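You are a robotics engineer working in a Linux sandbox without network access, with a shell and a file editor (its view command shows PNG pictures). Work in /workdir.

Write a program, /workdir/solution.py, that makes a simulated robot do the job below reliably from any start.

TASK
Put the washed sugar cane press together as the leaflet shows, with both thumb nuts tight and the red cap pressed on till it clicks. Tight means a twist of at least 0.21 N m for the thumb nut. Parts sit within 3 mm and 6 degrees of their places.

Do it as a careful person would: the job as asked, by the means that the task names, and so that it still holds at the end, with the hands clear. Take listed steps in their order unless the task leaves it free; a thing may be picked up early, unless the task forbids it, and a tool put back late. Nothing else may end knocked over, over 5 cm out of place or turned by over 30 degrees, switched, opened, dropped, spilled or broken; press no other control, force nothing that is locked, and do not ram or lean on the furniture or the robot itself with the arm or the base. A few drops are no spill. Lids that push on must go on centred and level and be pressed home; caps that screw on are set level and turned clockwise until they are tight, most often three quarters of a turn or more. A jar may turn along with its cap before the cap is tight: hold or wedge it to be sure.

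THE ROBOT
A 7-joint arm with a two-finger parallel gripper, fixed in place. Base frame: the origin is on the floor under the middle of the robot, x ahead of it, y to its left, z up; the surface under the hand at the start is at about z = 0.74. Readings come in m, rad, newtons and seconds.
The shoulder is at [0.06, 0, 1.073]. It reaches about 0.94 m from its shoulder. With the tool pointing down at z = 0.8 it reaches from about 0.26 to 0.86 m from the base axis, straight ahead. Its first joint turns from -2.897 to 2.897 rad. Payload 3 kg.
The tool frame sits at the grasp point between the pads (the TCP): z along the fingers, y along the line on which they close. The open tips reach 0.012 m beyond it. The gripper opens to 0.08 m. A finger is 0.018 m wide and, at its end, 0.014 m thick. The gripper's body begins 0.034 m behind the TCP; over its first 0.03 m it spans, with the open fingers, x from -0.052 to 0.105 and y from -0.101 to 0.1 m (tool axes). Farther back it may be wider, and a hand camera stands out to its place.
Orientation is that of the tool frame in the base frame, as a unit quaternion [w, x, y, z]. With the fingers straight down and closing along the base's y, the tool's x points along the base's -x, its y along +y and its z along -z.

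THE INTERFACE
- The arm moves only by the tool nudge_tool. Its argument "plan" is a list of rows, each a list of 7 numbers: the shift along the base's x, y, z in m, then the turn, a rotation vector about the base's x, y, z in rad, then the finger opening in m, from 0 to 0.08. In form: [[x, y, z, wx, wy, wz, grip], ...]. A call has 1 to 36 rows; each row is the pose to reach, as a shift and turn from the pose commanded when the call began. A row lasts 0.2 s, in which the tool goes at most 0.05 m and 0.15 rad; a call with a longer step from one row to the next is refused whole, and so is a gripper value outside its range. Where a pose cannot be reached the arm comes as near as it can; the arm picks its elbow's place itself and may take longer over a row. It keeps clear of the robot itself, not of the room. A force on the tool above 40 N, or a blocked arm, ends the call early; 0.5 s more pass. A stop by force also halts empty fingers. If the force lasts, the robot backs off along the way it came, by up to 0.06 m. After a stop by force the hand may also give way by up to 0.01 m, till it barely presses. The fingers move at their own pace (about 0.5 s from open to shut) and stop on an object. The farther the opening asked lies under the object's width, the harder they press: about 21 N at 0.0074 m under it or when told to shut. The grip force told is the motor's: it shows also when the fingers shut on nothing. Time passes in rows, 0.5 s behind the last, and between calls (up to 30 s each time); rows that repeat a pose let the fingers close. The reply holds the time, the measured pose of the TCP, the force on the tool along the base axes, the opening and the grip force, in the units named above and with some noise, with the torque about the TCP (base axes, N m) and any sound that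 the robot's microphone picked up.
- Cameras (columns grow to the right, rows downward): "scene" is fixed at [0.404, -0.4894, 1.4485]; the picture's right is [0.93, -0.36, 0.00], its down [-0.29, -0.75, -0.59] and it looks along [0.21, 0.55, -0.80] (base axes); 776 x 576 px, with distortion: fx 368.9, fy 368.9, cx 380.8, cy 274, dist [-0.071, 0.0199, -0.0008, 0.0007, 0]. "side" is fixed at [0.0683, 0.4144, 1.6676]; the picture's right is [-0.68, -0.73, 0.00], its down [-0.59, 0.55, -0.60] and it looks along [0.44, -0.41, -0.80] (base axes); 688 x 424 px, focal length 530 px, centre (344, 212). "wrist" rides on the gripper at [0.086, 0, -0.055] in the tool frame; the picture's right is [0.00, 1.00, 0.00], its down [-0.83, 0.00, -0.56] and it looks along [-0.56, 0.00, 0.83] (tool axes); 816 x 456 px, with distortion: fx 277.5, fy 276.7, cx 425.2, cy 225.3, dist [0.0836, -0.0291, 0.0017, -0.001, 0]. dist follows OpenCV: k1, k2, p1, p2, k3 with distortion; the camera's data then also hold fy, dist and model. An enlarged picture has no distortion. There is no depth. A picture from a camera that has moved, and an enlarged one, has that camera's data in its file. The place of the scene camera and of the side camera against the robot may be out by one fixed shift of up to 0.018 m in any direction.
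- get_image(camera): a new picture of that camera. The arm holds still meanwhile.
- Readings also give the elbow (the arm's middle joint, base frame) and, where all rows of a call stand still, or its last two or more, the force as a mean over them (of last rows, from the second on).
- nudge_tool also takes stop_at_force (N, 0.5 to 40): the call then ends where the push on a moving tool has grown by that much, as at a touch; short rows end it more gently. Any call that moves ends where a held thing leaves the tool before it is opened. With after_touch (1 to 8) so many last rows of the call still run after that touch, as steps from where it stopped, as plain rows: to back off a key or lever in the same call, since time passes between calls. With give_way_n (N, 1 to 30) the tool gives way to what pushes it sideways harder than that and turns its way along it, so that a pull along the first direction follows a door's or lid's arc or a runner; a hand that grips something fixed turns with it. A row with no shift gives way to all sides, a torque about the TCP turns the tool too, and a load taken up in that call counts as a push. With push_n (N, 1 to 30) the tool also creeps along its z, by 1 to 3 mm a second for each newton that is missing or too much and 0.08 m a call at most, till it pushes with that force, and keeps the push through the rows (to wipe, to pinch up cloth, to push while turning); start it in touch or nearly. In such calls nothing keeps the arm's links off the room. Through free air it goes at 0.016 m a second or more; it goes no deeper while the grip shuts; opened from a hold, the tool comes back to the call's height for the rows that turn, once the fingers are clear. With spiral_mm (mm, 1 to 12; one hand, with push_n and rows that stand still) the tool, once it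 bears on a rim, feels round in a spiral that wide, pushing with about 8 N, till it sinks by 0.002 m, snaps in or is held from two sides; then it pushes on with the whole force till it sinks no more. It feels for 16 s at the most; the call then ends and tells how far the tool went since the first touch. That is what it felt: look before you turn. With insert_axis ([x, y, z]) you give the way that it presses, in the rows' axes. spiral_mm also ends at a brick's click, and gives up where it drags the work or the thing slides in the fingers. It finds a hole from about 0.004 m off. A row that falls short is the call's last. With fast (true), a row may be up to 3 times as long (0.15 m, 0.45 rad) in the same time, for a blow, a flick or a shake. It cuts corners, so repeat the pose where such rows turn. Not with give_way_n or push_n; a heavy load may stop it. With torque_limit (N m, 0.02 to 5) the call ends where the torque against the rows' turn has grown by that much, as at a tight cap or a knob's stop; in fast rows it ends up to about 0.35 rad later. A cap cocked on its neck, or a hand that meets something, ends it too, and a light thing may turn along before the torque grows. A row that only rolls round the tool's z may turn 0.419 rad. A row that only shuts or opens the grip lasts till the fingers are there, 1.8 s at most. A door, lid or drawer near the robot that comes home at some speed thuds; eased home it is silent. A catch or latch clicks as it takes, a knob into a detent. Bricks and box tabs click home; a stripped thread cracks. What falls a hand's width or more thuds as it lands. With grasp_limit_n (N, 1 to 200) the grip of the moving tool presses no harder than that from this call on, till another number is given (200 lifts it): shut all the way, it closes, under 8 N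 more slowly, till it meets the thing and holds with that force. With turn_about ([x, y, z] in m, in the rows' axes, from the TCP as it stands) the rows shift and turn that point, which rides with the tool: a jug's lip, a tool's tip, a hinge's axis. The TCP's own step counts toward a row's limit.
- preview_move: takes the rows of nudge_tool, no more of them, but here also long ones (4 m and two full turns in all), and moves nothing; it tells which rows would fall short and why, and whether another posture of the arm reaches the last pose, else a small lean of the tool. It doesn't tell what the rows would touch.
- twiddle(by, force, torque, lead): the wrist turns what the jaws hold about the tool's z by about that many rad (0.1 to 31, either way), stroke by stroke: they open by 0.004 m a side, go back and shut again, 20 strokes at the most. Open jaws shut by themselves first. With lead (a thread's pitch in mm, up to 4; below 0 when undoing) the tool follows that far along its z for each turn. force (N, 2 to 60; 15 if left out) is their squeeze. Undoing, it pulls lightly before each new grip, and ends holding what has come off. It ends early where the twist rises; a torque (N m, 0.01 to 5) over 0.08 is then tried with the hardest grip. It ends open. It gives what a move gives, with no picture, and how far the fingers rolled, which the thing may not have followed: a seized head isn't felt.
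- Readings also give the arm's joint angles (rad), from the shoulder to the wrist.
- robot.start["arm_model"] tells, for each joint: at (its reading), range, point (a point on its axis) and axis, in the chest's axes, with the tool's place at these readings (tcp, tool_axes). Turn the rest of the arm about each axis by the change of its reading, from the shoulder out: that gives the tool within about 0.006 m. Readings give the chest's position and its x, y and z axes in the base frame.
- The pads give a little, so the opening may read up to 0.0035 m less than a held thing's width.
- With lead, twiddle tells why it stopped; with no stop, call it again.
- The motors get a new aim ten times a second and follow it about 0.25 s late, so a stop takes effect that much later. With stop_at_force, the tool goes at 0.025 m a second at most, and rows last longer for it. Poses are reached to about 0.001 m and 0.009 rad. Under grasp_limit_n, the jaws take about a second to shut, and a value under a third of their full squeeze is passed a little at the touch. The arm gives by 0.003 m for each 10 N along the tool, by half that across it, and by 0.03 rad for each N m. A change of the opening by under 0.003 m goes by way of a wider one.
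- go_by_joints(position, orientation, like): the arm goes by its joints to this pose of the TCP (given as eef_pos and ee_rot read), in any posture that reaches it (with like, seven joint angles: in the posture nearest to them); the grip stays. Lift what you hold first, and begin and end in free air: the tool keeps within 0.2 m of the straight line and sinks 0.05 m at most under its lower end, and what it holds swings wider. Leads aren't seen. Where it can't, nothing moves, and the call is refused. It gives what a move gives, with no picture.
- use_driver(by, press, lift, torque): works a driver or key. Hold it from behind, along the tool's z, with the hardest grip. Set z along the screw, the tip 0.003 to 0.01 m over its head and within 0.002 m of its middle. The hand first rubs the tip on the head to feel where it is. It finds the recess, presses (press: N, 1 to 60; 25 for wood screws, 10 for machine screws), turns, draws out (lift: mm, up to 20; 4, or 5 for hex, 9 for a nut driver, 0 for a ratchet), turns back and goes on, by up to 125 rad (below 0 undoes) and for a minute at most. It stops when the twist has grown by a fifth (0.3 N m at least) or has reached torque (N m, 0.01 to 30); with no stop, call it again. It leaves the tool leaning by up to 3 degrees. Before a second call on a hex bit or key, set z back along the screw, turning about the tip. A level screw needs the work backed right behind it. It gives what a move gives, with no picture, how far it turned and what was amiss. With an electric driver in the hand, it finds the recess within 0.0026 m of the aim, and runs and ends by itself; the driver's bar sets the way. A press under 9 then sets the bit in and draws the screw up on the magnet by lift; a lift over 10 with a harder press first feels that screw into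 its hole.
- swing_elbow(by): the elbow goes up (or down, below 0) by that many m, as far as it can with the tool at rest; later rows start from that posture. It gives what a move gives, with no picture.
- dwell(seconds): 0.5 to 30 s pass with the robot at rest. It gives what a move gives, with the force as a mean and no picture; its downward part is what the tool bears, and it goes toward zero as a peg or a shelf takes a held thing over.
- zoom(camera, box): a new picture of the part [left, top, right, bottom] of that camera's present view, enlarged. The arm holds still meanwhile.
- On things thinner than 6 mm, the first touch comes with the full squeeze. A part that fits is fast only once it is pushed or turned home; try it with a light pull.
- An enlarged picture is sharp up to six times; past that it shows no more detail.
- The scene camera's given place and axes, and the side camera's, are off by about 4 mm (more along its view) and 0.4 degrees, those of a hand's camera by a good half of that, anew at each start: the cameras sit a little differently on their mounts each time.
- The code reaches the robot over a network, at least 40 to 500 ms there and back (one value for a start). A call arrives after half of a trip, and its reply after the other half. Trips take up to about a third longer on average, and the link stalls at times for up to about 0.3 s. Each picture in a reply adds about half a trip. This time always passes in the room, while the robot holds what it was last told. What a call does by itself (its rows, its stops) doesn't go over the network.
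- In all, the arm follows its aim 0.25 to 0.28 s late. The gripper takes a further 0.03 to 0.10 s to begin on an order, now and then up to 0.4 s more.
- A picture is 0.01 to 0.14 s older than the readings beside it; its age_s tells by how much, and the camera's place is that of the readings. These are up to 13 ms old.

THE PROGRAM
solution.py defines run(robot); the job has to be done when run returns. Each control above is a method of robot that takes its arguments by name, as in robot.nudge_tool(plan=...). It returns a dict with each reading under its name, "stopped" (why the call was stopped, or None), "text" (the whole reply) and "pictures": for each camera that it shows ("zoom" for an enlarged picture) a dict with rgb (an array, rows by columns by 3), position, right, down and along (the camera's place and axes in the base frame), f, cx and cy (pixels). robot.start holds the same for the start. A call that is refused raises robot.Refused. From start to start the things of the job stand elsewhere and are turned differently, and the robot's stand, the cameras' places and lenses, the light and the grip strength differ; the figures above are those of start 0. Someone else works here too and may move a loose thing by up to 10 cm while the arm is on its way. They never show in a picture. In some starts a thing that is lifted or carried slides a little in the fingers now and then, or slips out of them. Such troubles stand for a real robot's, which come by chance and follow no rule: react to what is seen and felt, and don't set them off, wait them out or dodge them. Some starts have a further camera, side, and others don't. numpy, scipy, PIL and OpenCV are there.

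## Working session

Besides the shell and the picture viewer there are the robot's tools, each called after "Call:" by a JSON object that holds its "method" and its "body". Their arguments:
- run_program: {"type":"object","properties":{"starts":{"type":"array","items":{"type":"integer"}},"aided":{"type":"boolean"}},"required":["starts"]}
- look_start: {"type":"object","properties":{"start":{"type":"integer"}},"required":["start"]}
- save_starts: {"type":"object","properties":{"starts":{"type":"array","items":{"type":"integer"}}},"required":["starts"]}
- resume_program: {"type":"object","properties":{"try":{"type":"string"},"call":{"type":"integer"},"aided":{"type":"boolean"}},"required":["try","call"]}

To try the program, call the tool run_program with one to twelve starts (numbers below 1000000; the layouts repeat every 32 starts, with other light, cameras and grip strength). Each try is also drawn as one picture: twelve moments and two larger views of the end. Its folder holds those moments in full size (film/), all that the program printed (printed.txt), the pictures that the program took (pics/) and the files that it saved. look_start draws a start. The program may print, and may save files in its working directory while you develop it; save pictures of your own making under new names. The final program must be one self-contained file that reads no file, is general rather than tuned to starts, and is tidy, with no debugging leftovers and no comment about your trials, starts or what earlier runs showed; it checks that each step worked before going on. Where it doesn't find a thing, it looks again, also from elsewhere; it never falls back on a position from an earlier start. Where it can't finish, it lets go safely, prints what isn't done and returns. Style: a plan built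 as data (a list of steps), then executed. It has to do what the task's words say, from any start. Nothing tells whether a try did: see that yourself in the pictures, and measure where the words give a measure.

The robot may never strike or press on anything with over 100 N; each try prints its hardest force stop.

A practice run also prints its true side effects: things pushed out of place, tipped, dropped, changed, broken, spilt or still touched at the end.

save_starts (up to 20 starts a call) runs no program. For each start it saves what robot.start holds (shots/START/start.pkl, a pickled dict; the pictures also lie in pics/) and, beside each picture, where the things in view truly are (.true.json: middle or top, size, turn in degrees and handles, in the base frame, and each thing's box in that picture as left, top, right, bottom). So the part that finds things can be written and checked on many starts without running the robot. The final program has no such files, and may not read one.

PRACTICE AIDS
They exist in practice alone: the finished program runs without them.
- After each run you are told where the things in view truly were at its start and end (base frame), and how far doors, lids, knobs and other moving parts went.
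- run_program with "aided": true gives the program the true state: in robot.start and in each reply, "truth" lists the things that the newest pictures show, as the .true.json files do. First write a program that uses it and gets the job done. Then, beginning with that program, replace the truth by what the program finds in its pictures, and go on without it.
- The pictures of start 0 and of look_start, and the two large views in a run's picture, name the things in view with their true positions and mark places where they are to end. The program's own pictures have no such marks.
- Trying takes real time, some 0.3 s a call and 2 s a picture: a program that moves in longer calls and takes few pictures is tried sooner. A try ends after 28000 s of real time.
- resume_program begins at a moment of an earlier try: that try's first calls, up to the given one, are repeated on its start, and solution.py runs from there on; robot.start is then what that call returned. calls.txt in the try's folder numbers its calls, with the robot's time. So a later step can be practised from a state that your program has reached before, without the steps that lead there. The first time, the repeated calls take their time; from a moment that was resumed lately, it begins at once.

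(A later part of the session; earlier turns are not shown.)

```bash
cd /workdir && cat src/p2_vision.py src/p3_detect.py
```

```text
# ---------------------------------------------------------------- pictures and fitting

def look_up(image, pixels):
    grid = np.atleast_2d(pixels[..., 0]).astype(np.float32), np.atleast_2d(pixels[..., 1]).astype(np.float32)
    return cv2.remap(image, *grid, cv2.INTER_LINEAR).reshape(pixels.shape[:-1] + image.shape[2:])


class View:
    """A picture and the camera that took it. fix mends the camera's reported pose."""

    def __init__(self, picture, fix=np.eye(4), opening=None):
        self.rgb = np.asarray(picture["rgb"])
        axes = np.column_stack([picture["right"], picture["down"], picture["along"]])
        self.reported = pose(1000 * np.array(picture["position"]) - TABLE,
                             Rotation.from_matrix(axes).as_matrix())
        self.pose = self.reported @ fix
        self.focal = np.array([picture["f"], picture.get("fy", picture["f"])], float)
        self.centre = np.array([picture["cx"], picture["cy"]]) - 0.5
        self.lens = np.array(picture.get("dist", np.zeros(5)), float)
        self.size = np.array(self.rgb.shape[1::-1])
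        self.grains = {}
        self.clear = np.ones(self.rgb.shape[:2], np.float32)
        for solid in fingers(opening) if opening is not None else ():
            corners = self.project(carry(self.reported @ inv(MOUNT), surface(solid)))
            cv2.fillConvexPoly(self.clear, cv2.convexHull(corners.astype(np.int32)), 0)

    @property
    def eye(self):
        return self.pose[:3, 3]

    def project(self, points):
        seen = (points - self.eye) @ self.pose[:3, :3]
        flat = seen[..., :2] / np.maximum(seen[..., 2:], 1e-3)
        if self.lens.any():
            k1, k2, p1, p2, k3 = self.lens
            x, y = flat[..., 0], flat[..., 1]
            r2 = np.minimum(x * x + y * y, 3.2)
            gain = 1 + r2 * (k1 + r2 * (k2 + r2 * k3))
            flat = np.stack([x * gain + 2 * p1 * x * y + p2 * (r2 + 2 * x * x),
                             y * gain + p1 * (r2 + 2 * y * y) + 2 * p2 * x * y], axis=-1)
        return np.clip(self.centre + self.focal * flat, -9999, 9999)

    def shows(self, points):
        return look_up(self.clear, self.project(points)) > 0.99

    def scale(self, point):
        """Pixels to the mm at a point."""
        return self.focal[0] / max((point - self.eye) @ self.pose[:3, 2], 20)

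    def across(self, place, edges):
        """Where edge points of a thing at that place (or places) show, and the normals there."""
        pixels = self.project(carry(place, edges[:, :3]))
        along = unit(self.project(carry(place, edges[:, :3] + 0.1 * edges[:, 3:])) - pixels)
        return pixels, along[..., ::-1] * (1, -1)

    def slopes(self, blur):
        image = cv2.GaussianBlur(22 * np.sqrt(self.rgb.astype(np.float32) + 10), (0, 0), blur)
        return cv2.Sobel(image, -1, 1, 0) / 8, cv2.Sobel(image, -1, 0, 1) / 8

    @cached_property
    def sharp_slopes(self):
        return self.slopes(0.9)

    def grain(self, blur):
        """The direction of the edges, as the cosine and sine of its double, fading where they are faint."""
        if blur not in self.grains:
            gx, gy = self.slopes(blur)
            xx, xy, yy = ((a * b).sum(axis=2) for a, b in ((gx, gx), (gx, gy), (gy, gy)))
            self.grains[blur] = np.dstack([xx - yy, 2 * xy]) / (xx + yy + 25 / blur ** 1.4)[..., None]
        return self.grains[blur]

    def agreement(self, places, middle, edges, step):
        """How many of a thing's edge points the picture bears out, at each of places round a middle one."""
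        nx, ny = self.across(middle, edges)[1].T
        grain = self.grain(1.5 ** round(np.log(max(1, 0.45 * step * self.scale(middle[:3, 3]))) / np.log(1.5)))
        found = look_up(grain, self.project(carry(places, edges[:, :3])))
        return found[..., 0] @ (nx * nx - ny * ny) + found[..., 1] @ (2 * nx * ny)

    def nearest_edges(self, pixels, normals, reach):
        """How far along its normal each point has an edge of the picture, and if it has one."""
        offsets = np.arange(-np.ceil(2 * reach) - 1, np.ceil(2 * reach) + 2) / 2
        grid = (pixels[:, None] + offsets[:, None] * normals[:, None]).astype(np.float32)
        gx, gy = (cv2.remap(slope, grid, None, cv2.INTER_CUBIC) for slope in self.sharp_slopes)
        nx, ny = normals[:, 0, None, None], normals[:, 1, None, None]
        steep, askew = norm(gx * nx + gy * ny, axis=2), norm(gx * ny - gy * nx, axis=2)
        mid = steep[:, 1:-1]
        peak = (mid >= steep[:, :-2]) & (mid > steep[:, 2:]) & (mid > 2.2) & (mid > 1.5 * askew[:, 1:-1])
        worth = peak * np.minimum(mid, 25) ** 0.5 * np.exp(-(offsets[1:-1] / reach) ** 2)
        best, rows = worth.argmax(axis=1), np.arange(len(pixels))
        before, at, after = (steep[rows, best + k] for k in range(3))
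        fine = np.clip(0.25 * (before - after) / np.minimum(before - 2 * at + after, -1e-6), -0.5, 0.5)
        return offsets[best + 1] + fine, worth.max(axis=1) > 0


def sighted(shape, place, view, screens=()):
    """The edges of a thing that a view shows. screens are (pose, solids) that may hide them."""
    edges = shape.outline((inv(place) @ view.pose)[:3, 3])
    points = carry(place, edges[:, :3])
    clear = view.shows(points)
    for frame, solids in screens:
        back = inv(frame)
        clear &= ~hidden(carry(back, points), (back @ view.pose)[:3, 3], solids, 0.2)
    return edges[clear]


def rank(shape, places, views, step, screens=(), most=1000):
    """How well the views' edges agree with a thing at each of places that lie step apart."""
    marks = np.zeros(len(places))
    changes = np.flatnonzero(np.diff(places[:, :3, :3], axis=0).any(axis=(1, 2)))
    for members in np.split(np.arange(len(places)), changes + 1):
        middle, weight = pose(places[members, :3, 3].mean(axis=0), places[members[0], :3, :3]), 1e-6
        for view in views:
            edges = sighted(shape, middle, view, screens)
            edges = edges[::len(edges) // most + 1]
            if len(edges) >= 10:
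                scale = view.scale(middle[:3, 3])
                marks[members] += scale * view.agreement(places[members], middle, edges, step)
                weight += scale * len(edges)
        marks[members] /= weight
    return marks


def screens_of(things):
    return [(thing.place, thing.shape.solids) for thing in things]


def credit(thing, known, views):
    """How well the views bear out a thing, less what they show of the known things that it would hide."""
    def count(each, view, screens):
        edges = sighted(each.shape, each.place, view, screens_of(screens))
        return (view.agreement(each.place, each.place, edges, 0.5), len(edges)) if len(edges) else (0, 0)

    near = [other for other in known if other.distance(thing.cloud).min() < 25]
    gain, weight = 0.0, 1.0
    for view in views:
        borne_out, in_sight = count(thing, view, known)
        gain += borne_out - sum(count(other, view, [])[0] - count(other, view, [thing])[0] for other in near)
        weight += max(in_sight, 0.7 * count(thing, view, [])[1], 30)
    return gain / weight


def refine(shape, start, views, slack, reaches, pivot=None, screens=(), mount_slack=(0,) * 6):
    """Fit a thing's edges to the views' edges.

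    slack says how far it may shift along and turn about the axes of pivot; mount_slack does the
    same for the camera on its mount. Gives the pose, the share of edges found and the mount's change.
    """
    pivot = start if pivot is None else pivot
    rest = inv(pivot) @ start
    slack = np.array([*slack, *mount_slack], float)
    free = np.flatnonzero(slack)
    state, support = np.zeros(12), 0.0

    def placed(values, view):
        return view.pose @ inv(twist(values[6:])) @ inv(view.pose) @ pivot @ twist(values[:6]) @ rest

    for reach in reaches:
        slopes, misses, hits = [], [], []
        for view in views:
            place = placed(state, view)
            edges = sighted(shape, place, view, screens)
            if len(edges) < 10:
                continue
            scale = view.scale(carry(place, edges[:, :3]).mean(axis=0))
            pixels, normals = view.across(place, edges)
            miss, hit = view.nearest_edges(pixels, normals, max(1.0, reach * scale))
            moved = np.array([placed(state + 1e-3 * slack * (np.arange(12) == i), view) for i in free])
            change = ((view.project(carry(moved, edges[:, :3])) - pixels) * normals).sum(axis=2).T
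            slopes.append(1e3 * change[hit] / scale)
            misses.append(miss[hit] / scale)
            hits.append(hit)
        if sum(map(len, misses)) < 8:
            return start, 0.0, np.eye(4)
        slopes, misses = np.vstack(slopes), np.concatenate(misses)
        support = np.concatenate(hits).mean()
        trust = 40 * len(hits) / len(misses) / 0.2 ** 2
        step = np.zeros(len(free))
        for _ in range(6):
            weights = trust / (1 + ((misses - slopes @ step) / (0.35 * reach)) ** 2)
            step = np.linalg.solve(slopes.T @ (slopes * weights[:, None]) + np.eye(len(free)),
                                   slopes.T @ (weights * misses) - state[free] / slack[free])
        state[free] += step * slack[free]
    return pivot @ twist(state[:6]) @ rest, support, twist(state[6:])


def grid_of(start, pivot, xs=(0,), ys=(0,), zs=(0,), turns=(np.eye(4),)):
    """The start pose turned about the pivot by each of turns and shifted along the pivot's axes."""
    moves = np.array(np.meshgrid(xs, ys, zs)).reshape(3, -1).T @ pivot[:3, :3].T
    places = np.repeat([pivot @ each @ inv(pivot) @ start for each in turns], len(moves), axis=0)
    places[:, :3, 3] += np.tile(moves, (len(turns), 1))
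    return places


def span(reach, step):
    return np.arange(-round(reach / step), round(reach / step) + 1) * step


def best_fit(shape, places, views, step, slack, pivot=None, screens=(), tries=3):
    """Refine the likeliest few of the places; gives the best pose and its share of edges found."""
    marks = rank(shape, places, views, step, screens)
    probes = np.vstack(shape.edges)[::7, :3]
    reaches = (1.3 * step, step, 0.7 * step, 0.5, 0.4, 0.35)
    fits = []
    for _ in range(tries):
        start = places[marks.argmax()]
        about = start if pivot is None else start @ pivot
        fits.append(refine(shape, start, views, slack, reaches, about, screens)[:2])
        marks[norm(carry(places - start, probes), axis=2).max(axis=1) < 1.8 * step] = -1
    return max(fits, key=lambda fit: fit[1])


# ---------------------------------------------------------------- finding things

CELL = 3.0
BENCH = (-276, 400, -585, 585)    # the part of the table that is searched, in the press's frame
FAMILIES = (("carton",), ("leaflet",), ("holder",), ("plate",), ("crank",), ("gear",), ("cap",),
            ("bushing", "nut"), ("strainer",), ("short roller", "long roller"))


def attitudes(shape):
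    """The ways in which a thing may be turned after a fall."""
    notch = np.clip(5.5 / shape.size, 5 * DEG, 18 * DEG)
    tip = max(notch, 9 * DEG)
    for lean in np.linspace(0, shape.topple * DEG, round(shape.topple * DEG / tip) + 1):
        bearings = np.linspace(0, 2 * np.pi, int(2 * np.pi * np.sin(lean) / tip) + 1, endpoint=False)
        for bearing, yaw in product(bearings, np.arange(0, shape.period or notch, notch)):
            for rest in shape.rests if shape.topple < 90 else shape.rests[:1]:
                yield turn(*lean * turn(z=bearing)[:2, 0]) @ turn(z=yaw) @ pose(axes=rest[:3, :3])


class Chart:
    """A piece of the table seen from above, put together from views."""

    def __init__(self, frame, bounds, views):
        self.frame, self.views = frame, views
        x, y = np.meshgrid(np.arange(*bounds[:2], CELL), np.arange(*bounds[2:], CELL))
        self.cells = np.dstack([x, y, 0 * x])
        self.tints = [self.classify(view) for view in views]

    def points(self, z):
        return carry(self.frame, self.cells + (0, 0, z))

    def classify(self, view):
        """Masks of a view's colours, judged against the table's colour."""
        image = np.log(cv2.GaussianBlur(view.rgb.astype(np.float32), (0, 0), 0.7) + 8)
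        green = (image[..., 1] - image[..., 0] > 0.11) & (image[..., 1] - image[..., 2] > 0.03)
        ground = carry(self.frame, np.dstack(np.meshgrid(span(220, 10) - 50, span(580, 10), [0])))
        seen = look_up(image, view.project(ground))[view.shows(ground)]
        r, g, b = cv2.split(image - np.median(seen, axis=0).astype(np.float32) if len(seen) else image)
        red = r - g > 0.6
        gold = (g - b > 0.2) & ~green
        plain = ~(red | gold | green)
        busy = norm(np.concatenate(view.slopes(1.0), axis=2), axis=2) > 7
        steel = plain & ((2 * g - b - r < -0.065) | busy)
        return {"green": green, "red": red, "gold": gold, "dark": plain & (g < -0.6), "steel": steel}

    def tint(self, name, z):
        """How much of a colour each cell shows at a height, over all views that see it."""
        total, weight, points = 0.0, 1e-3, self.points(z)
        for view, masks in zip(self.views, self.tints):
            pixels = view.project(points)
            sharpness = (400 / norm(points - view.eye, axis=2)) ** 2
            total = total + sharpness * look_up(masks[name] * view.clear, pixels)
            weight = weight + sharpness * look_up(view.clear, pixels)
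        return (total / weight).astype(np.float32)

    def matches(self, evidence, marks, yaws, taken, count):
        """The poses at which the marks, turned by one of yaws, cover most and their surroundings least."""
        half = int(norm(marks[:, :2], axis=1).max() / CELL) + 5
        fits = []
        for yaw in yaws:
            inner = np.zeros((2 * half + 1,) * 2, np.float32)
            inner[tuple(np.round(carry(turn(z=yaw), marks)[:, 1::-1] / CELL + half).astype(int).T)] = 1
            inner = cv2.morphologyEx(inner, cv2.MORPH_CLOSE, np.ones((3, 3) if half < 40 else (7, 7)))
            outer = cv2.dilate(inner, np.ones((3, 3)), iterations=3) - inner
            fits.append(cv2.filter2D(evidence, -1, inner / inner.sum() - 0.8 * outer / outer.sum(),
                                     borderType=cv2.BORDER_REPLICATE))
        best, which = np.max(fits, axis=0) * ~taken, np.argmax(fits, axis=0)
        found = []
        while len(found) < count and best.max() > 0.15:
            cell = np.unravel_index(best.argmax(), best.shape)
            found.append((best[cell], self.frame @ upright(*self.cells[cell][:2], yaws[which[cell]])))
            best[norm(self.cells - self.cells[cell], axis=2) < max(22, half)] = 0
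        return found

    def offers(self, kinds, known, count):
        """For each likely spot, a (mark, thing) of each of these kinds that look alike."""
        shape, offers = SHAPES[kinds[0]], []
        for rest in shape.rests:
            cloud, level = carry(rest, shape.cloud), carry(rest, np.array([[0, 0, shape.level]]))[0, 2]
            cloud = cloud[abs(cloud[:, 2] - level) < 45]
            size = norm(cloud[:, :2], axis=1).max()
            step, notch = max(2.0, size / 40), max(5 / size, 3 * DEG)
            period = shape.period if abs(rest[2, 2]) > 0.99 else 2 * np.pi
            yaws = span(min(period / 2, shape.swing), notch) if period > 1 else [0.0]
            turns = [turn(z=yaw + flip) for yaw in span(min(period / 2, 4 * notch), notch)
                     for flip in ((0, np.pi) if np.ptp(yaws) > 4 else (0,))]
            taken = np.any([(thing.distance(self.points(level)) < 8) | (thing.distance(self.points(3)) < 6)
                            for thing in known], axis=0)
            for colour, start in self.matches(self.tint(shape.tint, level), cloud, yaws, taken,
                                              count + (2 if size > 90 else 10)):
                places = grid_of(start @ rest, start, span(5 * step, step), span(size / 6 + 3 * step, step), turns=turns)
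                offers.append([])
                for kind in kinds:
                    place = places[rank(SHAPES[kind], places, self.views, step).argmax()]
                    place = refine(SHAPES[kind], place, self.views, (3, 3, 0, 0, 0, 0.05 * (period > 0)),
                                   (3, 2.5, 2, 2), place @ inv(rest))[0]
                    mark = rank(SHAPES[kind], place[None], self.views, 1.0)[0] + 0.3 * colour
                    offers[-1].append((mark, Thing(kind, place)))
        return offers

    def search(self, wanted, known):
        """Finds up to so many things of each kind, clear of those that are known."""
        found = []
        for family in FAMILIES:
            kinds = [kind for kind in family if wanted.get(kind)]
            count, chosen = sum(wanted[kind] for kind in kinds), []
            offers = self.offers(kinds, known + found, count) if kinds else []
            for offer in sorted(offers, key=lambda offer: -max(mark for mark, _ in offer)):
                mark, thing = max(offer, key=lambda each: each[0])
                others = known + found + [each[0][1] for each in chosen]
                free = all((other.distance(thing.cloud) < 1).mean() < 0.12 for other in others)
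                trace_offer(offer, free)  #D
                if free and mark > 0.33 and len(chosen) < count:
                    chosen.append(offer)
            chosen.sort(key=lambda offer: offer[-1][0] - offer[0][0])
            found += [offer[0 if rank_ < wanted[kinds[0]] else -1][1] for rank_, offer in enumerate(chosen)]
        return found

    def relief(self, known, border):
        """The height of the upright things among the known, on these cells and a border of more cells."""
        rows, columns = (np.arange(-border, count + border) * CELL for count in self.cells.shape[:2])
        points = carry(self.frame, np.dstack(np.meshgrid(columns, rows, [0])) + self.cells[0, 0])
        heights = np.zeros(points.shape[:2], np.float32)
        for thing in (thing for thing in known if tilt(thing.place) < 10 * DEG):
            x, y, _ = np.moveaxis(carry(inv(thing.place), points), -1, 0)
            for solid in thing.shape.solids:
                heights = np.maximum(heights, (beside(solid, x, y) < -1) * (thing.place[2, 3] + solid[6]))
        return heights

    def landings(self, shape, known):
        """Stacks of the poses in which a fallen thing may rest on the table, on the press or sunk in a hole."""
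        border = int(shape.size / CELL) + 1
        ground, (rows, columns) = self.relief(known, border), self.cells.shape[:2]
        skip = 1 + (shape.size > 65)
        for attitude in attitudes(shape):
            cloud = carry(attitude, shape.cloud - shape.middle)
            below = np.full((2 * border + 1,) * 2, np.inf)
            np.minimum.at(below, tuple(np.round(cloud[:, 1::-1] / CELL + border).astype(int).T), cloud[:, 2])
            z = reduce(np.maximum, (ground[i:i + rows:skip, j:j + columns:skip] - below[i, j]
                                    for i, j in np.argwhere(below < np.inf)))
            middles = np.dstack([self.cells[::skip, ::skip, :2], z]).reshape(-1, 3)
            if tilt(attitude) < 40 * DEG:
                perched = middles[middles[:, 2] + below.min() > 48]
                middles = np.vstack([middles, *(perched - (0, 0, down) for down in (5, 10, 15))])
            places = np.repeat([attitude @ shift(*-shape.middle)], len(middles), axis=0)
            places[:, :3, 3] += middles
            yield self.frame @ places

    def coloured(self, shape, places):
        """The share of a thing's surface that shows its colour, at each of the places."""
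        probes = carry(places, 0.8 * (shape.cloud[::len(shape.cloud) // 12] - shape.middle) + shape.middle)
        return np.mean([look_up(masks[shape.tint] * view.clear, view.project(probes)).mean(axis=1)
                        for view, masks in zip(self.views, self.tints)], axis=0)

    def hunt(self, kind, known):
        """The likeliest pose of a thing that may lie any way up, as (mark, thing)."""
        shape, likely = SHAPES[kind], []
        for places in self.landings(shape, known):
            colours = self.coloured(shape, places)
            likeliest = (colours > max(0.4, colours.max() - 0.35)).nonzero()
            places, colours = places[likeliest], colours[likeliest]
            tiles = (places[:, :2, 3] - places[:, :2, 3].min(axis=0, initial=9999)) // 90 @ (1, 100)
            for tile in np.unique(tiles):
                members = np.flatnonzero(tiles == tile)
                marks = rank(shape, places[members], self.views, CELL + shape.size / 50, most=70) + 0.3 * colours[members]
                likely += [(marks[i], places[members[i]].copy()) for i in np.argsort(-marks)[:3]]
        starts, fits = [], [(0.0, None)]
        for _, place in sorted(likely, key=lambda each: -each[0]):
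            twins = [other for other in starts if norm(carry(place - other, shape.middle[None])) < 8]
            if len(starts) < 40 and len(twins) < 8 and sum(place[:3, 2] @ other[:3, 2] > 0.9 for other in twins) < 2:
                starts.append(place)
        for start in starts:
            thing = Thing(kind, refine(shape, start, self.views, (3, 3, 3, 0.2, 0.2, 0.1 * bool(shape.period)),
                                       (4, 3, 2, 1.5, 1, 0.7, 0.5), start @ shift(*shape.middle), screens_of(known))[0])
            if all(norm(other.middle - thing.middle) > 9 for other in known):
                fits.append((credit(thing, known, self.views), thing))
        trace_hunt(self, fits, known)  #D
        mark, thing = max(fits, key=lambda fit: fit[0])
        for floor in (0, FLOOR) if thing else ():
            rest = come_to_rest(shape, thing.place, floor)
            if norm(carry(rest - thing.place, shape.cloud), axis=1).max() < 3:
                thing.place = rest
        return mark, thing


def spot_press(view):
    """The likeliest pose of the press in a view, by its green rim and sockets, with a mark up to 1."""
    chart = Chart(np.eye(4), (-100, 1000, -750, 950), [view])
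    green, best = chart.tint("green", 50), (0.0, None)
    cells = np.dstack(np.meshgrid(span(135, CELL), span(135, CELL), [0]))
    for yaw in np.arange(0, 360, 6) * DEG:
        x, y, _ = np.moveaxis(carry(turn(z=-yaw), cells), -1, 0)
        edge = beside(slab(*TRAY, 0, 0), x, y)
        socket = np.min([np.hypot(x - at[0], y - at[1]) for at in SOCKETS], axis=0)
        zones = (0.6, (edge < 1) & (edge > -6)), (0.4, socket < 17), (-1.0, (edge < -12) & (socket > 25))
        fit = cv2.filter2D(green, -1, sum(weight * zone / zone.sum() for weight, zone in zones))
        if fit.max() > best[0]:
            best = fit.max(), upright(*chart.cells[np.unravel_index(fit.argmax(), fit.shape)][:2], yaw)
    return best


def calibrate(press, views):
    """From views all round the press: its pose, the camera's true place on its mount, and the support."""
    shape = SHAPES["press"]
    places = grid_of(press, press, span(34, 2), span(34, 2), turns=[turn(z=yaw) for yaw in span(6 * DEG, 3 * DEG)])
    fits = [best_fit(shape, places, [view], 2, (8, 8, 8, 0.01, 0.01, 0.05)) for view in views]
    rows = np.vstack([support ** 2 * np.hstack([np.eye(3, 2), -view.pose[:3, :3], fit[:3, 3:]])
                      for view, (fit, support) in zip(views, fits)])
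    x, y, *offset = np.linalg.lstsq(rows[:, :5], rows[:, 5], rcond=None)[0]
    press = upright(x, y, heading(sum(support ** 2 * fit[:3, 0] for fit, support in fits)))
    for view in views:
        view.pose = view.pose @ shift(*offset)
    press, support, change = refine(shape, press, views, (5, 5, 0, 0, 0, 0.05),
                                    (2, 1.5, 1, 0.7, 0.5, 0.5, 0.4, 0.35), mount_slack=(4, 4, 4, 0.006, 0.006, 0.006))
    log('calib', np.array([s for _, s in fits]), ps(press), support, (shift(*offset) @ change)[:3, 3], 1000 * turn_between(np.eye(4), change))  #D
    return press, inv(views[0].reported) @ views[0].pose @ change, support
```

```bash
cd /workdir && cat src/p4_arm.py src/p5_plan.py
```

```text
# ---------------------------------------------------------------- the arm

DOWN = turn(y=np.pi)
ROLL_MIDDLE, ROLL_SWING = 45 * DEG, 159 * DEG
SHORT = "it fell short"


def azimuth(place):
    return heading(place[:3, 3] - SHOULDER)


def posture(tool):
    """A tool pose as the arm feels it: its lean (outward frame) and its roll from the outward line."""
    axes = turn(z=-azimuth(tool)) @ tool @ DOWN
    sideways = np.cross((0, 0, 1), axes[:3, 2])
    lean = unit(sideways) * tilt(axes)
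    roll = heading((turn(*-lean) @ axes)[:3, 0])
    return lean, ROLL_MIDDLE + wrap(roll - ROLL_MIDDLE)


def wrist(tool):
    axis, outward = tool[:3, 2], turn(z=azimuth(tool))[:3, 0]
    return tool[:3, 3] - 207 * axis - 88 * unit(outward - axis * (outward @ axis))


def stretch(tool):
    return norm(wrist(tool) - SHOULDER)


def reachable(tool):
    lean, roll = posture(tool)
    return 228 < stretch(tool) < 711 and abs(roll - ROLL_MIDDLE) < ROLL_SWING - 0.5 * abs(lean[0])


def awkward(tool):
    """A cost that grows with a sideways lean and toward the limits of the wrist's roll and of the reach."""
    lean, roll = posture(tool)
    return (lean[0] / 0.6) ** 2 + ((roll - ROLL_MIDDLE) / ROLL_SWING) ** 4 + (max(stretch(tool) - 690, 0) / 12) ** 2


def within_reach(tool):
    excess = stretch(tool) - np.clip(stretch(tool), 228, 711)
    return pose(-excess * unit(wrist(tool) - SHOULDER) * (1, 1, 0)) @ tool


def between(start, end):
    """Poses from start to end, a row apart, that roll the way the wrist allows and keep off the stand."""
    (lean0, roll0), (lean1, roll1) = posture(start), posture(end)
    swing = abs(roll1 - roll0 + wrap(azimuth(end) - azimuth(start))) + norm(lean1 - lean0)
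    count = int(max(norm(end[:3, 3] - start[:3, 3]) / 32, swing / 0.125)) + 1
    nearest = min(320, *(norm((each[:3, 3] - SHOULDER)[:2]) for each in (start, end)))
    poses = []
    for share in np.arange(1, count + 1) / count:
        place = start[:3, 3] + share * (end[:3, 3] - start[:3, 3])
        outward = (place - SHOULDER)[:2]
        place[:2] = SHOULDER[:2] + unit(outward) * max(norm(outward), nearest)
        poses.append(pose(place) @ turn(z=heading(outward)) @ turn(*(lean0 + share * (lean1 - lean0)))
                     @ turn(z=roll0 + share * (roll1 - roll0)) @ DOWN)
    return poses


def viewpoint(target, facing, slant, distance):
    """The tool's pose at which the camera looks at a target, by slant from straight down."""
    aim = turn(z=facing) @ turn(y=-slant) @ DOWN
    tool = turn(z=facing) @ turn(y=26 * DEG - slant) @ DOWN
    return pose(target - distance * aim[:3, 2] - tool[:3, :3] @ MOUNT[:3, 3]) @ tool


class Arm:
    """The robot's controls, in the frame in which the hand camera reports its place."""

    def __init__(self, robot):
        self.robot = robot
        self.fix = np.eye(4)
        self.reply = robot.start
        self.sounds = ""
        self.opening = 80.0
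        self.wide = View(robot.start["pictures"]["wrist"])
        self.skew = np.zeros(3)
        self.skew = (self.wide.reported @ inv(MOUNT) - self.tool)[:3, 3]
        self.aim = self.tool

    @property
    def tool(self):
        w, x, y, z = self.reply["ee_rot"]
        return pose(1000 * np.array(self.reply["eef_pos"]) - TABLE + self.skew,
                    Rotation.from_quat((x, y, z, w)).as_matrix())

    @property
    def gap(self):
        return 1000 * self.reply["grip_width"]

    @property
    def heard_click(self):
        return "snap" in self.sounds or "click" in self.sounds

    def call(self, control, **arguments):
        self.reply = getattr(self.robot, control)(**arguments)
        self.sounds += "".join(row for row in self.reply["text"].splitlines() if row.startswith("heard"))
        trace_call(self, control, arguments)  #D
        return self.reply["stopped"]

    def follow(self, poses, opening=None, **options):
        """Go through the poses. Gives the reason if the arm was stopped on its way."""
        self.opening = self.opening if opening is None else float(np.clip(opening, 0, 80))
        poses = self.spaced(poses)
        while poses:
            rows = []
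            for target in poses[:36]:
                rotation = turn_between(self.aim, target)
                if norm(rotation) > 2.9:
                    break
                rows.append([*((target - self.aim)[:3, 3] / 1000).tolist(), *rotation.tolist(),
                             self.opening / 1000])
            stopped = self.call("nudge_tool", plan=rows, **options)
            self.aim, poses = poses[len(rows) - 1], poses[len(rows):]
            if stopped or "push_n" in options or norm((self.tool - self.aim)[:3, 3]) > 6 \
                    or norm(turn_between(self.tool, self.aim)) > 0.06:
                self.aim = self.tool
                return stopped or (None if "push_n" in options else SHORT)
        return None

    def spaced(self, poses):
        """The poses, with more put in where a step would be too long for one row."""
        last, result = self.aim, []
        for target in poses:
            move, rotation = (target - last)[:3, 3], turn_between(last, target)
            count = int(max(norm(move) / 48, norm(rotation) / 0.145)) + 1
            result += [pose(last[:3, 3] + k / count * move, turn(*k / count * rotation)[:3, :3] @ last[:3, :3])
                       for k in range(1, count + 1)]
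            last = target
        return result

    def grip(self, opening):
        return self.follow([self.aim] * 3, opening)

    def settle(self, target, within, point=np.eye(4)):
        """Work off the sideways miss that the joints' friction leaves, for a point that rides with the tool."""
        for _ in range(4):
            miss = ((target - self.tool) @ point)[:2, 3]
            if norm(miss) < within:
                break
            self.follow([shift(*0.8 * miss) @ self.aim] * 2)

    @property
    def winding(self):
        """How far the first and third joints have turned against each other."""
        return abs(self.reply["joint angles"][2])

    def unwind(self):
        """Bring the elbow back over the line from the shoulder to the hand."""
        if self.winding > 1.2:
            self.follow([within_reach(shift(z=max(360 - self.aim[2, 3], 0)) @ self.aim)])
            joints = self.reply["joint angles"]
            like = [float(azimuth(self.tool)), 0.0, 0.0, joints[3], 0.0, joints[5], joints[6]]
            with suppress(self.robot.Refused):
                self.call("go_by_joints", position=list(self.reply["eef_pos"]), orientation=list(self.reply["ee_rot"]), like=like)
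            self.aim = self.tool
        elif self.winding > 0.5:
            self.call("swing_elbow", by=0.2)

    def picture(self, camera="wrist"):
        picture = self.robot.get_image(camera=camera)["pictures"][camera]
        trace_picture(self, picture)  #D
        return View(picture, self.fix, self.gap) if camera == "wrist" else View(picture)

    def zoom(self, points, border=8.0):
        """An enlarged picture of the hand camera that shows these points and border mm around them."""
        self.wide.pose = self.tool @ MOUNT @ self.fix
        pixels = self.wide.project(points)
        middle = np.clip((pixels.min(axis=0) + pixels.max(axis=0)) / 2, 20, self.wide.size - 20)
        half = np.ptp(pixels, axis=0) / 2 + border * self.wide.scale(points.mean(axis=0))
        half = np.maximum(half, self.wide.size / 12)
        box = [*np.maximum(middle - half, 0), *np.minimum(middle + half, self.wide.size)]
        picture = self.robot.zoom(camera="wrist", box=[round(side) for side in box])["pictures"]["zoom"]
        trace_picture(self, picture)  #D
        return View(picture, self.fix, self.gap)


# ---------------------------------------------------------------- planning motions

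CRUISE = 146.0    # the grasp point's height at which empty fingers pass over all loose parts
MARGIN = 18.0     # kept round the hand and its load on the way
STEEPEST = 52 * DEG
LEANS = (*range(-45, 50, 5), *range(50, 311, 10))    # of the hand against a part's axis, in degrees
ON_SIDE = (90, -90, 102, -102)
AS_IT_LIES = None


@dataclass
class Grip:
    tool: np.ndarray          # the tool's pose in the part's frame
    width: float              # 0 for shut fingers that only push
    opening: float
    cost: float = 0.0


@dataclass
class Move:
    thing: Thing
    grip: Grip
    place: np.ndarray = None  # where the thing is to be left; None if it is kept for its seat


def hover(tool):
    return above(tool, max(CRUISE - tool[2, 3], 60))


def clears_table(tool, opening):
    return tilt(tool @ DOWN) < STEEPEST and lowest(fingers(opening), tool) > 1 and lowest(PALM, tool) > 4


@cache
def holds(kind, straight):
    """The ways to have a part between the pads; if straight, only those along its axis."""
    shape, found = SHAPES[kind], []
    for lean, spin in product((0,) if straight else LEANS, shape.spins):
        axes = turn(z=spin * DEG) @ turn(y=-lean * DEG) @ DOWN
        for (index, (x, y, z, width)), back in product(enumerate(shape.stations), (0,) if straight else (0, 3, 6, 9)):
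            tool = shift(x, y, z) @ axes @ shift(z=-back)
            aside, _, depth, _ = inv(tool) @ (x, y, min(z, shape.height - 4), 1)
            if z == shape.stations[0][2] if straight else abs(aside) < 8.5 and depth < 11.8:
                cost = (y / 22) ** 2 + 0.2 * index + (0 if straight else 0.15 * back + (depth / 8) ** 2)
                found.append(Grip(tool, width, width, cost))
    if shape.round and shape.height < 30 and not straight:
        for spin, side, back in product(shape.spins, (90, -90), (0, 5, 10, 14)):
            tool = upright(0, 0, spin * DEG, shape.height / 2) @ turn(x=side * DEG) @ shift(z=-back)
            found.append(Grip(tool, shape.height, shape.height, 0.2 * back))
    return found


def leavings(thing, grip, opening, tilts):
    """The poses in which a grip can leave a thing on the table, tilted so about the closing line."""
    for angle in tilts:
        if angle is AS_IT_LIES:
            rest = pose(axes=thing.place[:3, :3])
        elif abs(grip[2, 1]) < 0.5:
            rest = turn(y=angle * DEG) @ turn(z=90 * DEG - heading(grip[:3, 1]))
        else:
            continue
        rest = above(rest, -lowest(thing.shape.solids, rest))
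        rest = above(rest, 0 if angle == 0 else np.clip(1.5 - lowest(fingers(opening), rest @ grip), 0, 4))
        if clears_table(rest @ grip, opening):
            yield rest


def limbs(tool):
    """Balls along the wrist, the forearm and the link round the wrist's left side: middles and radii."""
    middle = wrist(tool)
    along, length = unit(middle - SHOULDER), min(norm(middle - SHOULDER), 719)
    part = (327 ** 2 - 393 ** 2 + length ** 2) / (2 * length)
    elbow = SHOULDER + part * along + np.sqrt(max(327 ** 2 - part ** 2, 0)) * unit((0, 0, 1) - along * along[2])
    hub = middle + 80 * unit(np.cross(turn(z=azimuth(tool))[:3, 0], tool[:3, 2]))
    balls = [np.linspace(tool[:3, 3] - 207 * tool[:3, 2], middle, 3), np.linspace(middle, elbow, 8),
             np.linspace(hub, (middle + elbow) / 2, 4)]
    return np.vstack(balls), np.repeat((62, 46), (11, 4))


class Room:
    """The things that the hand has to keep clear of, and the poses at which it has come to grief."""

    def __init__(self, things, shunned=(), least=1.5):
        self.things, self.shunned = things, shunned
        self.least = least    # the least clearance at which a grip is tried
        self.cloud = np.vstack([thing.cloud for thing in things])
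        self.tree = KDTree(self.cloud[::3])

    def without(self, *things):
        return Room([other for other in self.things if other not in things], self.shunned, self.least)

    def near(self, solids, place):
        """How near these solids, set at a place, come to any thing, up to 30 mm."""
        x, y, z = carry(inv(place), self.cloud[self.cloud[:, 2] > lowest(solids, place) - 30]).T
        nearest = 30.0
        for solid in solids:
            close = (z > solid[5] - nearest) & (z < solid[6] + nearest) \
                & (abs(x - solid[0]) < solid[2] + solid[4] + nearest) & (abs(y - solid[1]) < solid[3] + solid[4] + nearest)
            nearest = outside(solid, np.column_stack([x[close], y[close], z[close]])).min(initial=nearest)
            if nearest < -1:
                break
        return nearest

    def clearance(self, tool, opening):
        balls, radii = limbs(tool)
        arm = np.min(np.minimum(self.tree.query(balls, distance_upper_bound=100)[0], balls[:, 2]) - radii)
        return min(self.near(PALM + fingers(opening), tool), arm)

    def admits(self, tool, opening):
        """The clearance of a hand that comes straight down to a pose; below 0 if it cannot."""
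        if not clears_table(tool, opening) or not all(reachable(above(tool, up)) for up in (0, 60, 120)) \
                or any(apart(tool, bad) < 12 and norm(turn_between(tool, bad)) < 12 * DEG for bad in self.shunned):
            return -1.0
        room = 30.0
        for up in (0, 12, 30, 60, 95):
            if room > min(self.least, 0):
                room = min(room, self.clearance(above(tool, up), opening))
        return room

    def raised(self, tool, opening, load=None, floor=0.0):
        """The pose, lifted until the hand and its load are clear. load is (shape, pose in the tool)."""
        while tool[2, 3] < 450:
            room = min(self.clearance(tool, opening), lowest(PALM + fingers(opening), tool) + 6)
            if load:
                solids, place = load[0].solids, tool @ load[1]
                room = min(room, self.near(solids, place), lowest(solids, place) + 6)
            if (lack := max(MARGIN - room, floor - tool[2, 3])) <= 0:
                break
            tool = above(tool, max(lack, 6))
        return tool

    def route(self, start, end, opening, load=None, floor=0.0):
        """Poses from start to end that rise no more than needed."""
        path = [self.raised(tool, opening, load, floor) for tool in (start, *between(start, end))]
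        heights, steps = np.array([tool[2, 3] for tool in path]), np.arange(len(path))
        heights = (heights - 22 * np.maximum(abs(steps - steps[:, None]) - 1, 0)).max(axis=1)
        path = [within_reach(above(tool, height - tool[2, 3])) for tool, height in zip(path, heights)]
        return [path[0], *path, path[-1], end, end]

    def grips(self, thing, straight, serves, enough):
        """The ways to grip a thing where it lies, the best first."""
        choices, others, itself, found = [], self.without(thing), Room([thing]), []
        for hold in holds(thing.kind, straight):
            tool = thing.place @ hold.tool
            slant, askew = np.arccos(np.clip(-tool[2, 2], -1, 1)), abs(tool[2, 1])
            if slant < STEEPEST and askew < 0.45 and clears_table(tool, hold.width) and reachable(tool):
                choices.append((hold.cost + slant / (15 * DEG) + 8 * askew + awkward(tool), tool, hold))
        for cost, tool, hold in sorted(choices, key=lambda choice: choice[0]):
            if sum(each.cost < cost + 1.5 for each in found) >= enough:
                break
            if not serves(hold.tool) or others.near(PALM, tool) < 1.5 \
                    or itself.near(PALM + fingers(hold.width + 4), tool) < 0.5:
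                continue
            for play in (18, 8, 5):
                opening = min(hold.width + play, 80)
                if (room := others.admits(tool, opening)) > self.least \
                        and all(itself.near(fingers(opening), above(tool, up)) > 1 for up in (0, 10, 20)):
                    found.append(Grip(hold.tool, hold.width, opening, cost + 14 / (room + 1.5 - self.least) + 10 / play))
        return sorted(found, key=lambda grip: grip.cost)

    def best_place(self, places, grip, opening):
        """Of the places for a part, the one that a hand with this grip serves best."""
        def cost(place):
            return awkward(place @ grip) + 20 / max(self.admits(place @ grip, opening) + 1, 0.1)
        return min(places, key=cost)

    def parking(self, thing, grip, rest, spots, suits):
        """A free place on the table where a thing can be left by this grip and that suits the next one."""
        others = self.without(thing)
        size = norm(carry(rest, thing.shape.cloud)[:, :2], axis=1).max()
        free = np.min([other.distance(spots + (0, 0, z)) for other in others.things for z in (5, 50)], axis=0) - size
        costs = norm(spots - thing.place[:3, 3], axis=1) + 6 * np.maximum(45 - free, 0)
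        for index in [index for index in np.argsort(costs) if free[index] > -0.4 * size][:200:5]:
            places = [upright(*spots[index][:2], yaw) @ rest for yaw in np.arange(0, 360, 20) * DEG]
            places.sort(key=lambda place: awkward(place @ grip.tool))
            places = (place for place in places[:12] if others.near(thing.shape.solids, place) > 14
                      and others.admits(place @ grip.tool, grip.opening) > 8)
            for place in islice(places, 0, 6, 2):
                if suits(*others.beside(thing, come_to_rest(thing.shape, place))):
                    return place
        return None

    def beside(self, thing, place):
        """This room with such a thing at a place, and that thing."""
        moved = Thing(thing.kind, place)
        return Room([*self.things, moved], self.shunned), moved


def direct(room, thing, seats, enough=3):
    """The grips along a thing's axis that also serve one of the seats, if any are given."""
    return room.grips(thing, True, lambda grip: not seats or any(reachable(seat @ grip) for seat in seats), enough)


def regrips(room, thing, tilts, enough=4):
    """The grips by which a thing can be left on the table at one of these tilts."""
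    return room.grips(thing, False, lambda grip: any(True for _ in leavings(thing, grip, 40, tilts)), enough)


def stages(thing):
    """The tilts at which a thing may be left on its way to standing, the nearest to that first."""
    found = [sorted({0, thing.shape.steady, -thing.shape.steady}, key=abs)]
    if tilt(thing.place) > 30 * DEG:
        found += [ON_SIDE] * thing.shape.round + [(AS_IT_LIES,)]
    return found


def detour(room, thing, seats, spots):
    """A move that stands a thing where it can be gripped along its axis, or that lays it ready for that."""
    earlier = []
    for tilts in stages(thing):
        def suits(*moved):
            return regrips(*moved, earlier, 1) if earlier else direct(*moved, seats, 1)

        for grip in regrips(room, thing, tilts)[:4]:
            for rest in islice(leavings(thing, grip.tool, grip.opening, tilts), 1):
                if (place := room.parking(thing, grip, rest, spots, suits)) is not None:
                    return Move(thing, grip, place)
        earlier += tilts
    return None


def shove(room, thing):
    """A move that pushes a thing along the table with shut fingers, to where it can be gripped."""
    others, cloud, moves = room.without(thing), thing.cloud, []
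    middle = (cloud.min(axis=0) + cloud.max(axis=0)) / 2
    level = thing.place[:3, 0 if tilt(thing.place) < 45 * DEG else 2]
    for quarter, askew in product(range(4), (0, 5, -5)) if cloud[:, 2].min() < 5 else ():
        angle = heading(level) + (90 * quarter + askew) * DEG
        way = turn(z=angle)[:3, 0]
        behind = middle * (1, 1, 0) + (((cloud - middle) @ way).min() - 20) * way
        for side, lean in product((90, -90), range(-35, 36, 5)):
            tool = upright(*behind[:2], angle + side * DEG) @ turn(y=lean * DEG) @ DOWN
            tool = above(tool, 4 - lowest(fingers(0), tool))
            least = others.admits(tool, 0)
            for far in range(20, 261, 20):
                place = pose(far * way) @ thing.place
                least = min(least, others.admits(pose(far * way) @ tool, 0), others.near(thing.shape.solids, place) + 1)
                if least < 1.5:
                    break
                moves.append((far // 60, 40 / least + awkward(tool) + abs(askew) / 3, far, tool, place, angle))
    tried = set()
    for _, cost, far, tool, place, angle in sorted(moves, key=lambda move: move[:2]):
        short = pose(-0.15 * (place - thing.place)[:3, 3]) @ place
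        if far >= 40 and (far, angle) not in tried and regrips(*others.beside(thing, short), stages(thing)[0], 1):
            return Move(thing, Grip(inv(thing.place) @ tool, 0, 0, cost), place)
        tried.add((far, angle))
    return None


def make_way(room, thing, spots):
    """A move that takes a loose part out of the way of the hand."""
    def frees(parts):
        return regrips(room.without(*parts), thing, [tilt_ for tilts in stages(thing) for tilt_ in tilts], 1)

    neighbours = [other for other in room.things if other is not thing and not other.fixed and other.shape.stations
                  and other.distance(thing.cloud).min() < 110]
    if neighbours and frees(neighbours):
        neighbours.sort(key=lambda other: (not frees([other]), other.distance(thing.cloud).min()))
        for other in neighbours:
            if move := detour(room, other, [], spots[thing.distance(spots) > 115 + 2 * other.shape.size]):
                return move
    return None


def next_move(room, thing, seats, spots):
    """What to do next to get a thing into a grip that serves one of its seats."""
    for grip in direct(room, thing, seats):
        return Move(thing, grip)
    if move := (detour(room, thing, seats, spots) or make_way(room, thing, spots) or shove(room, thing)
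                or detour(Room(room.things, room.shunned, -0.5), thing, seats, spots)):
        return move
    raise Trouble(f"the hand finds no way to grip the {thing.kind}")
```

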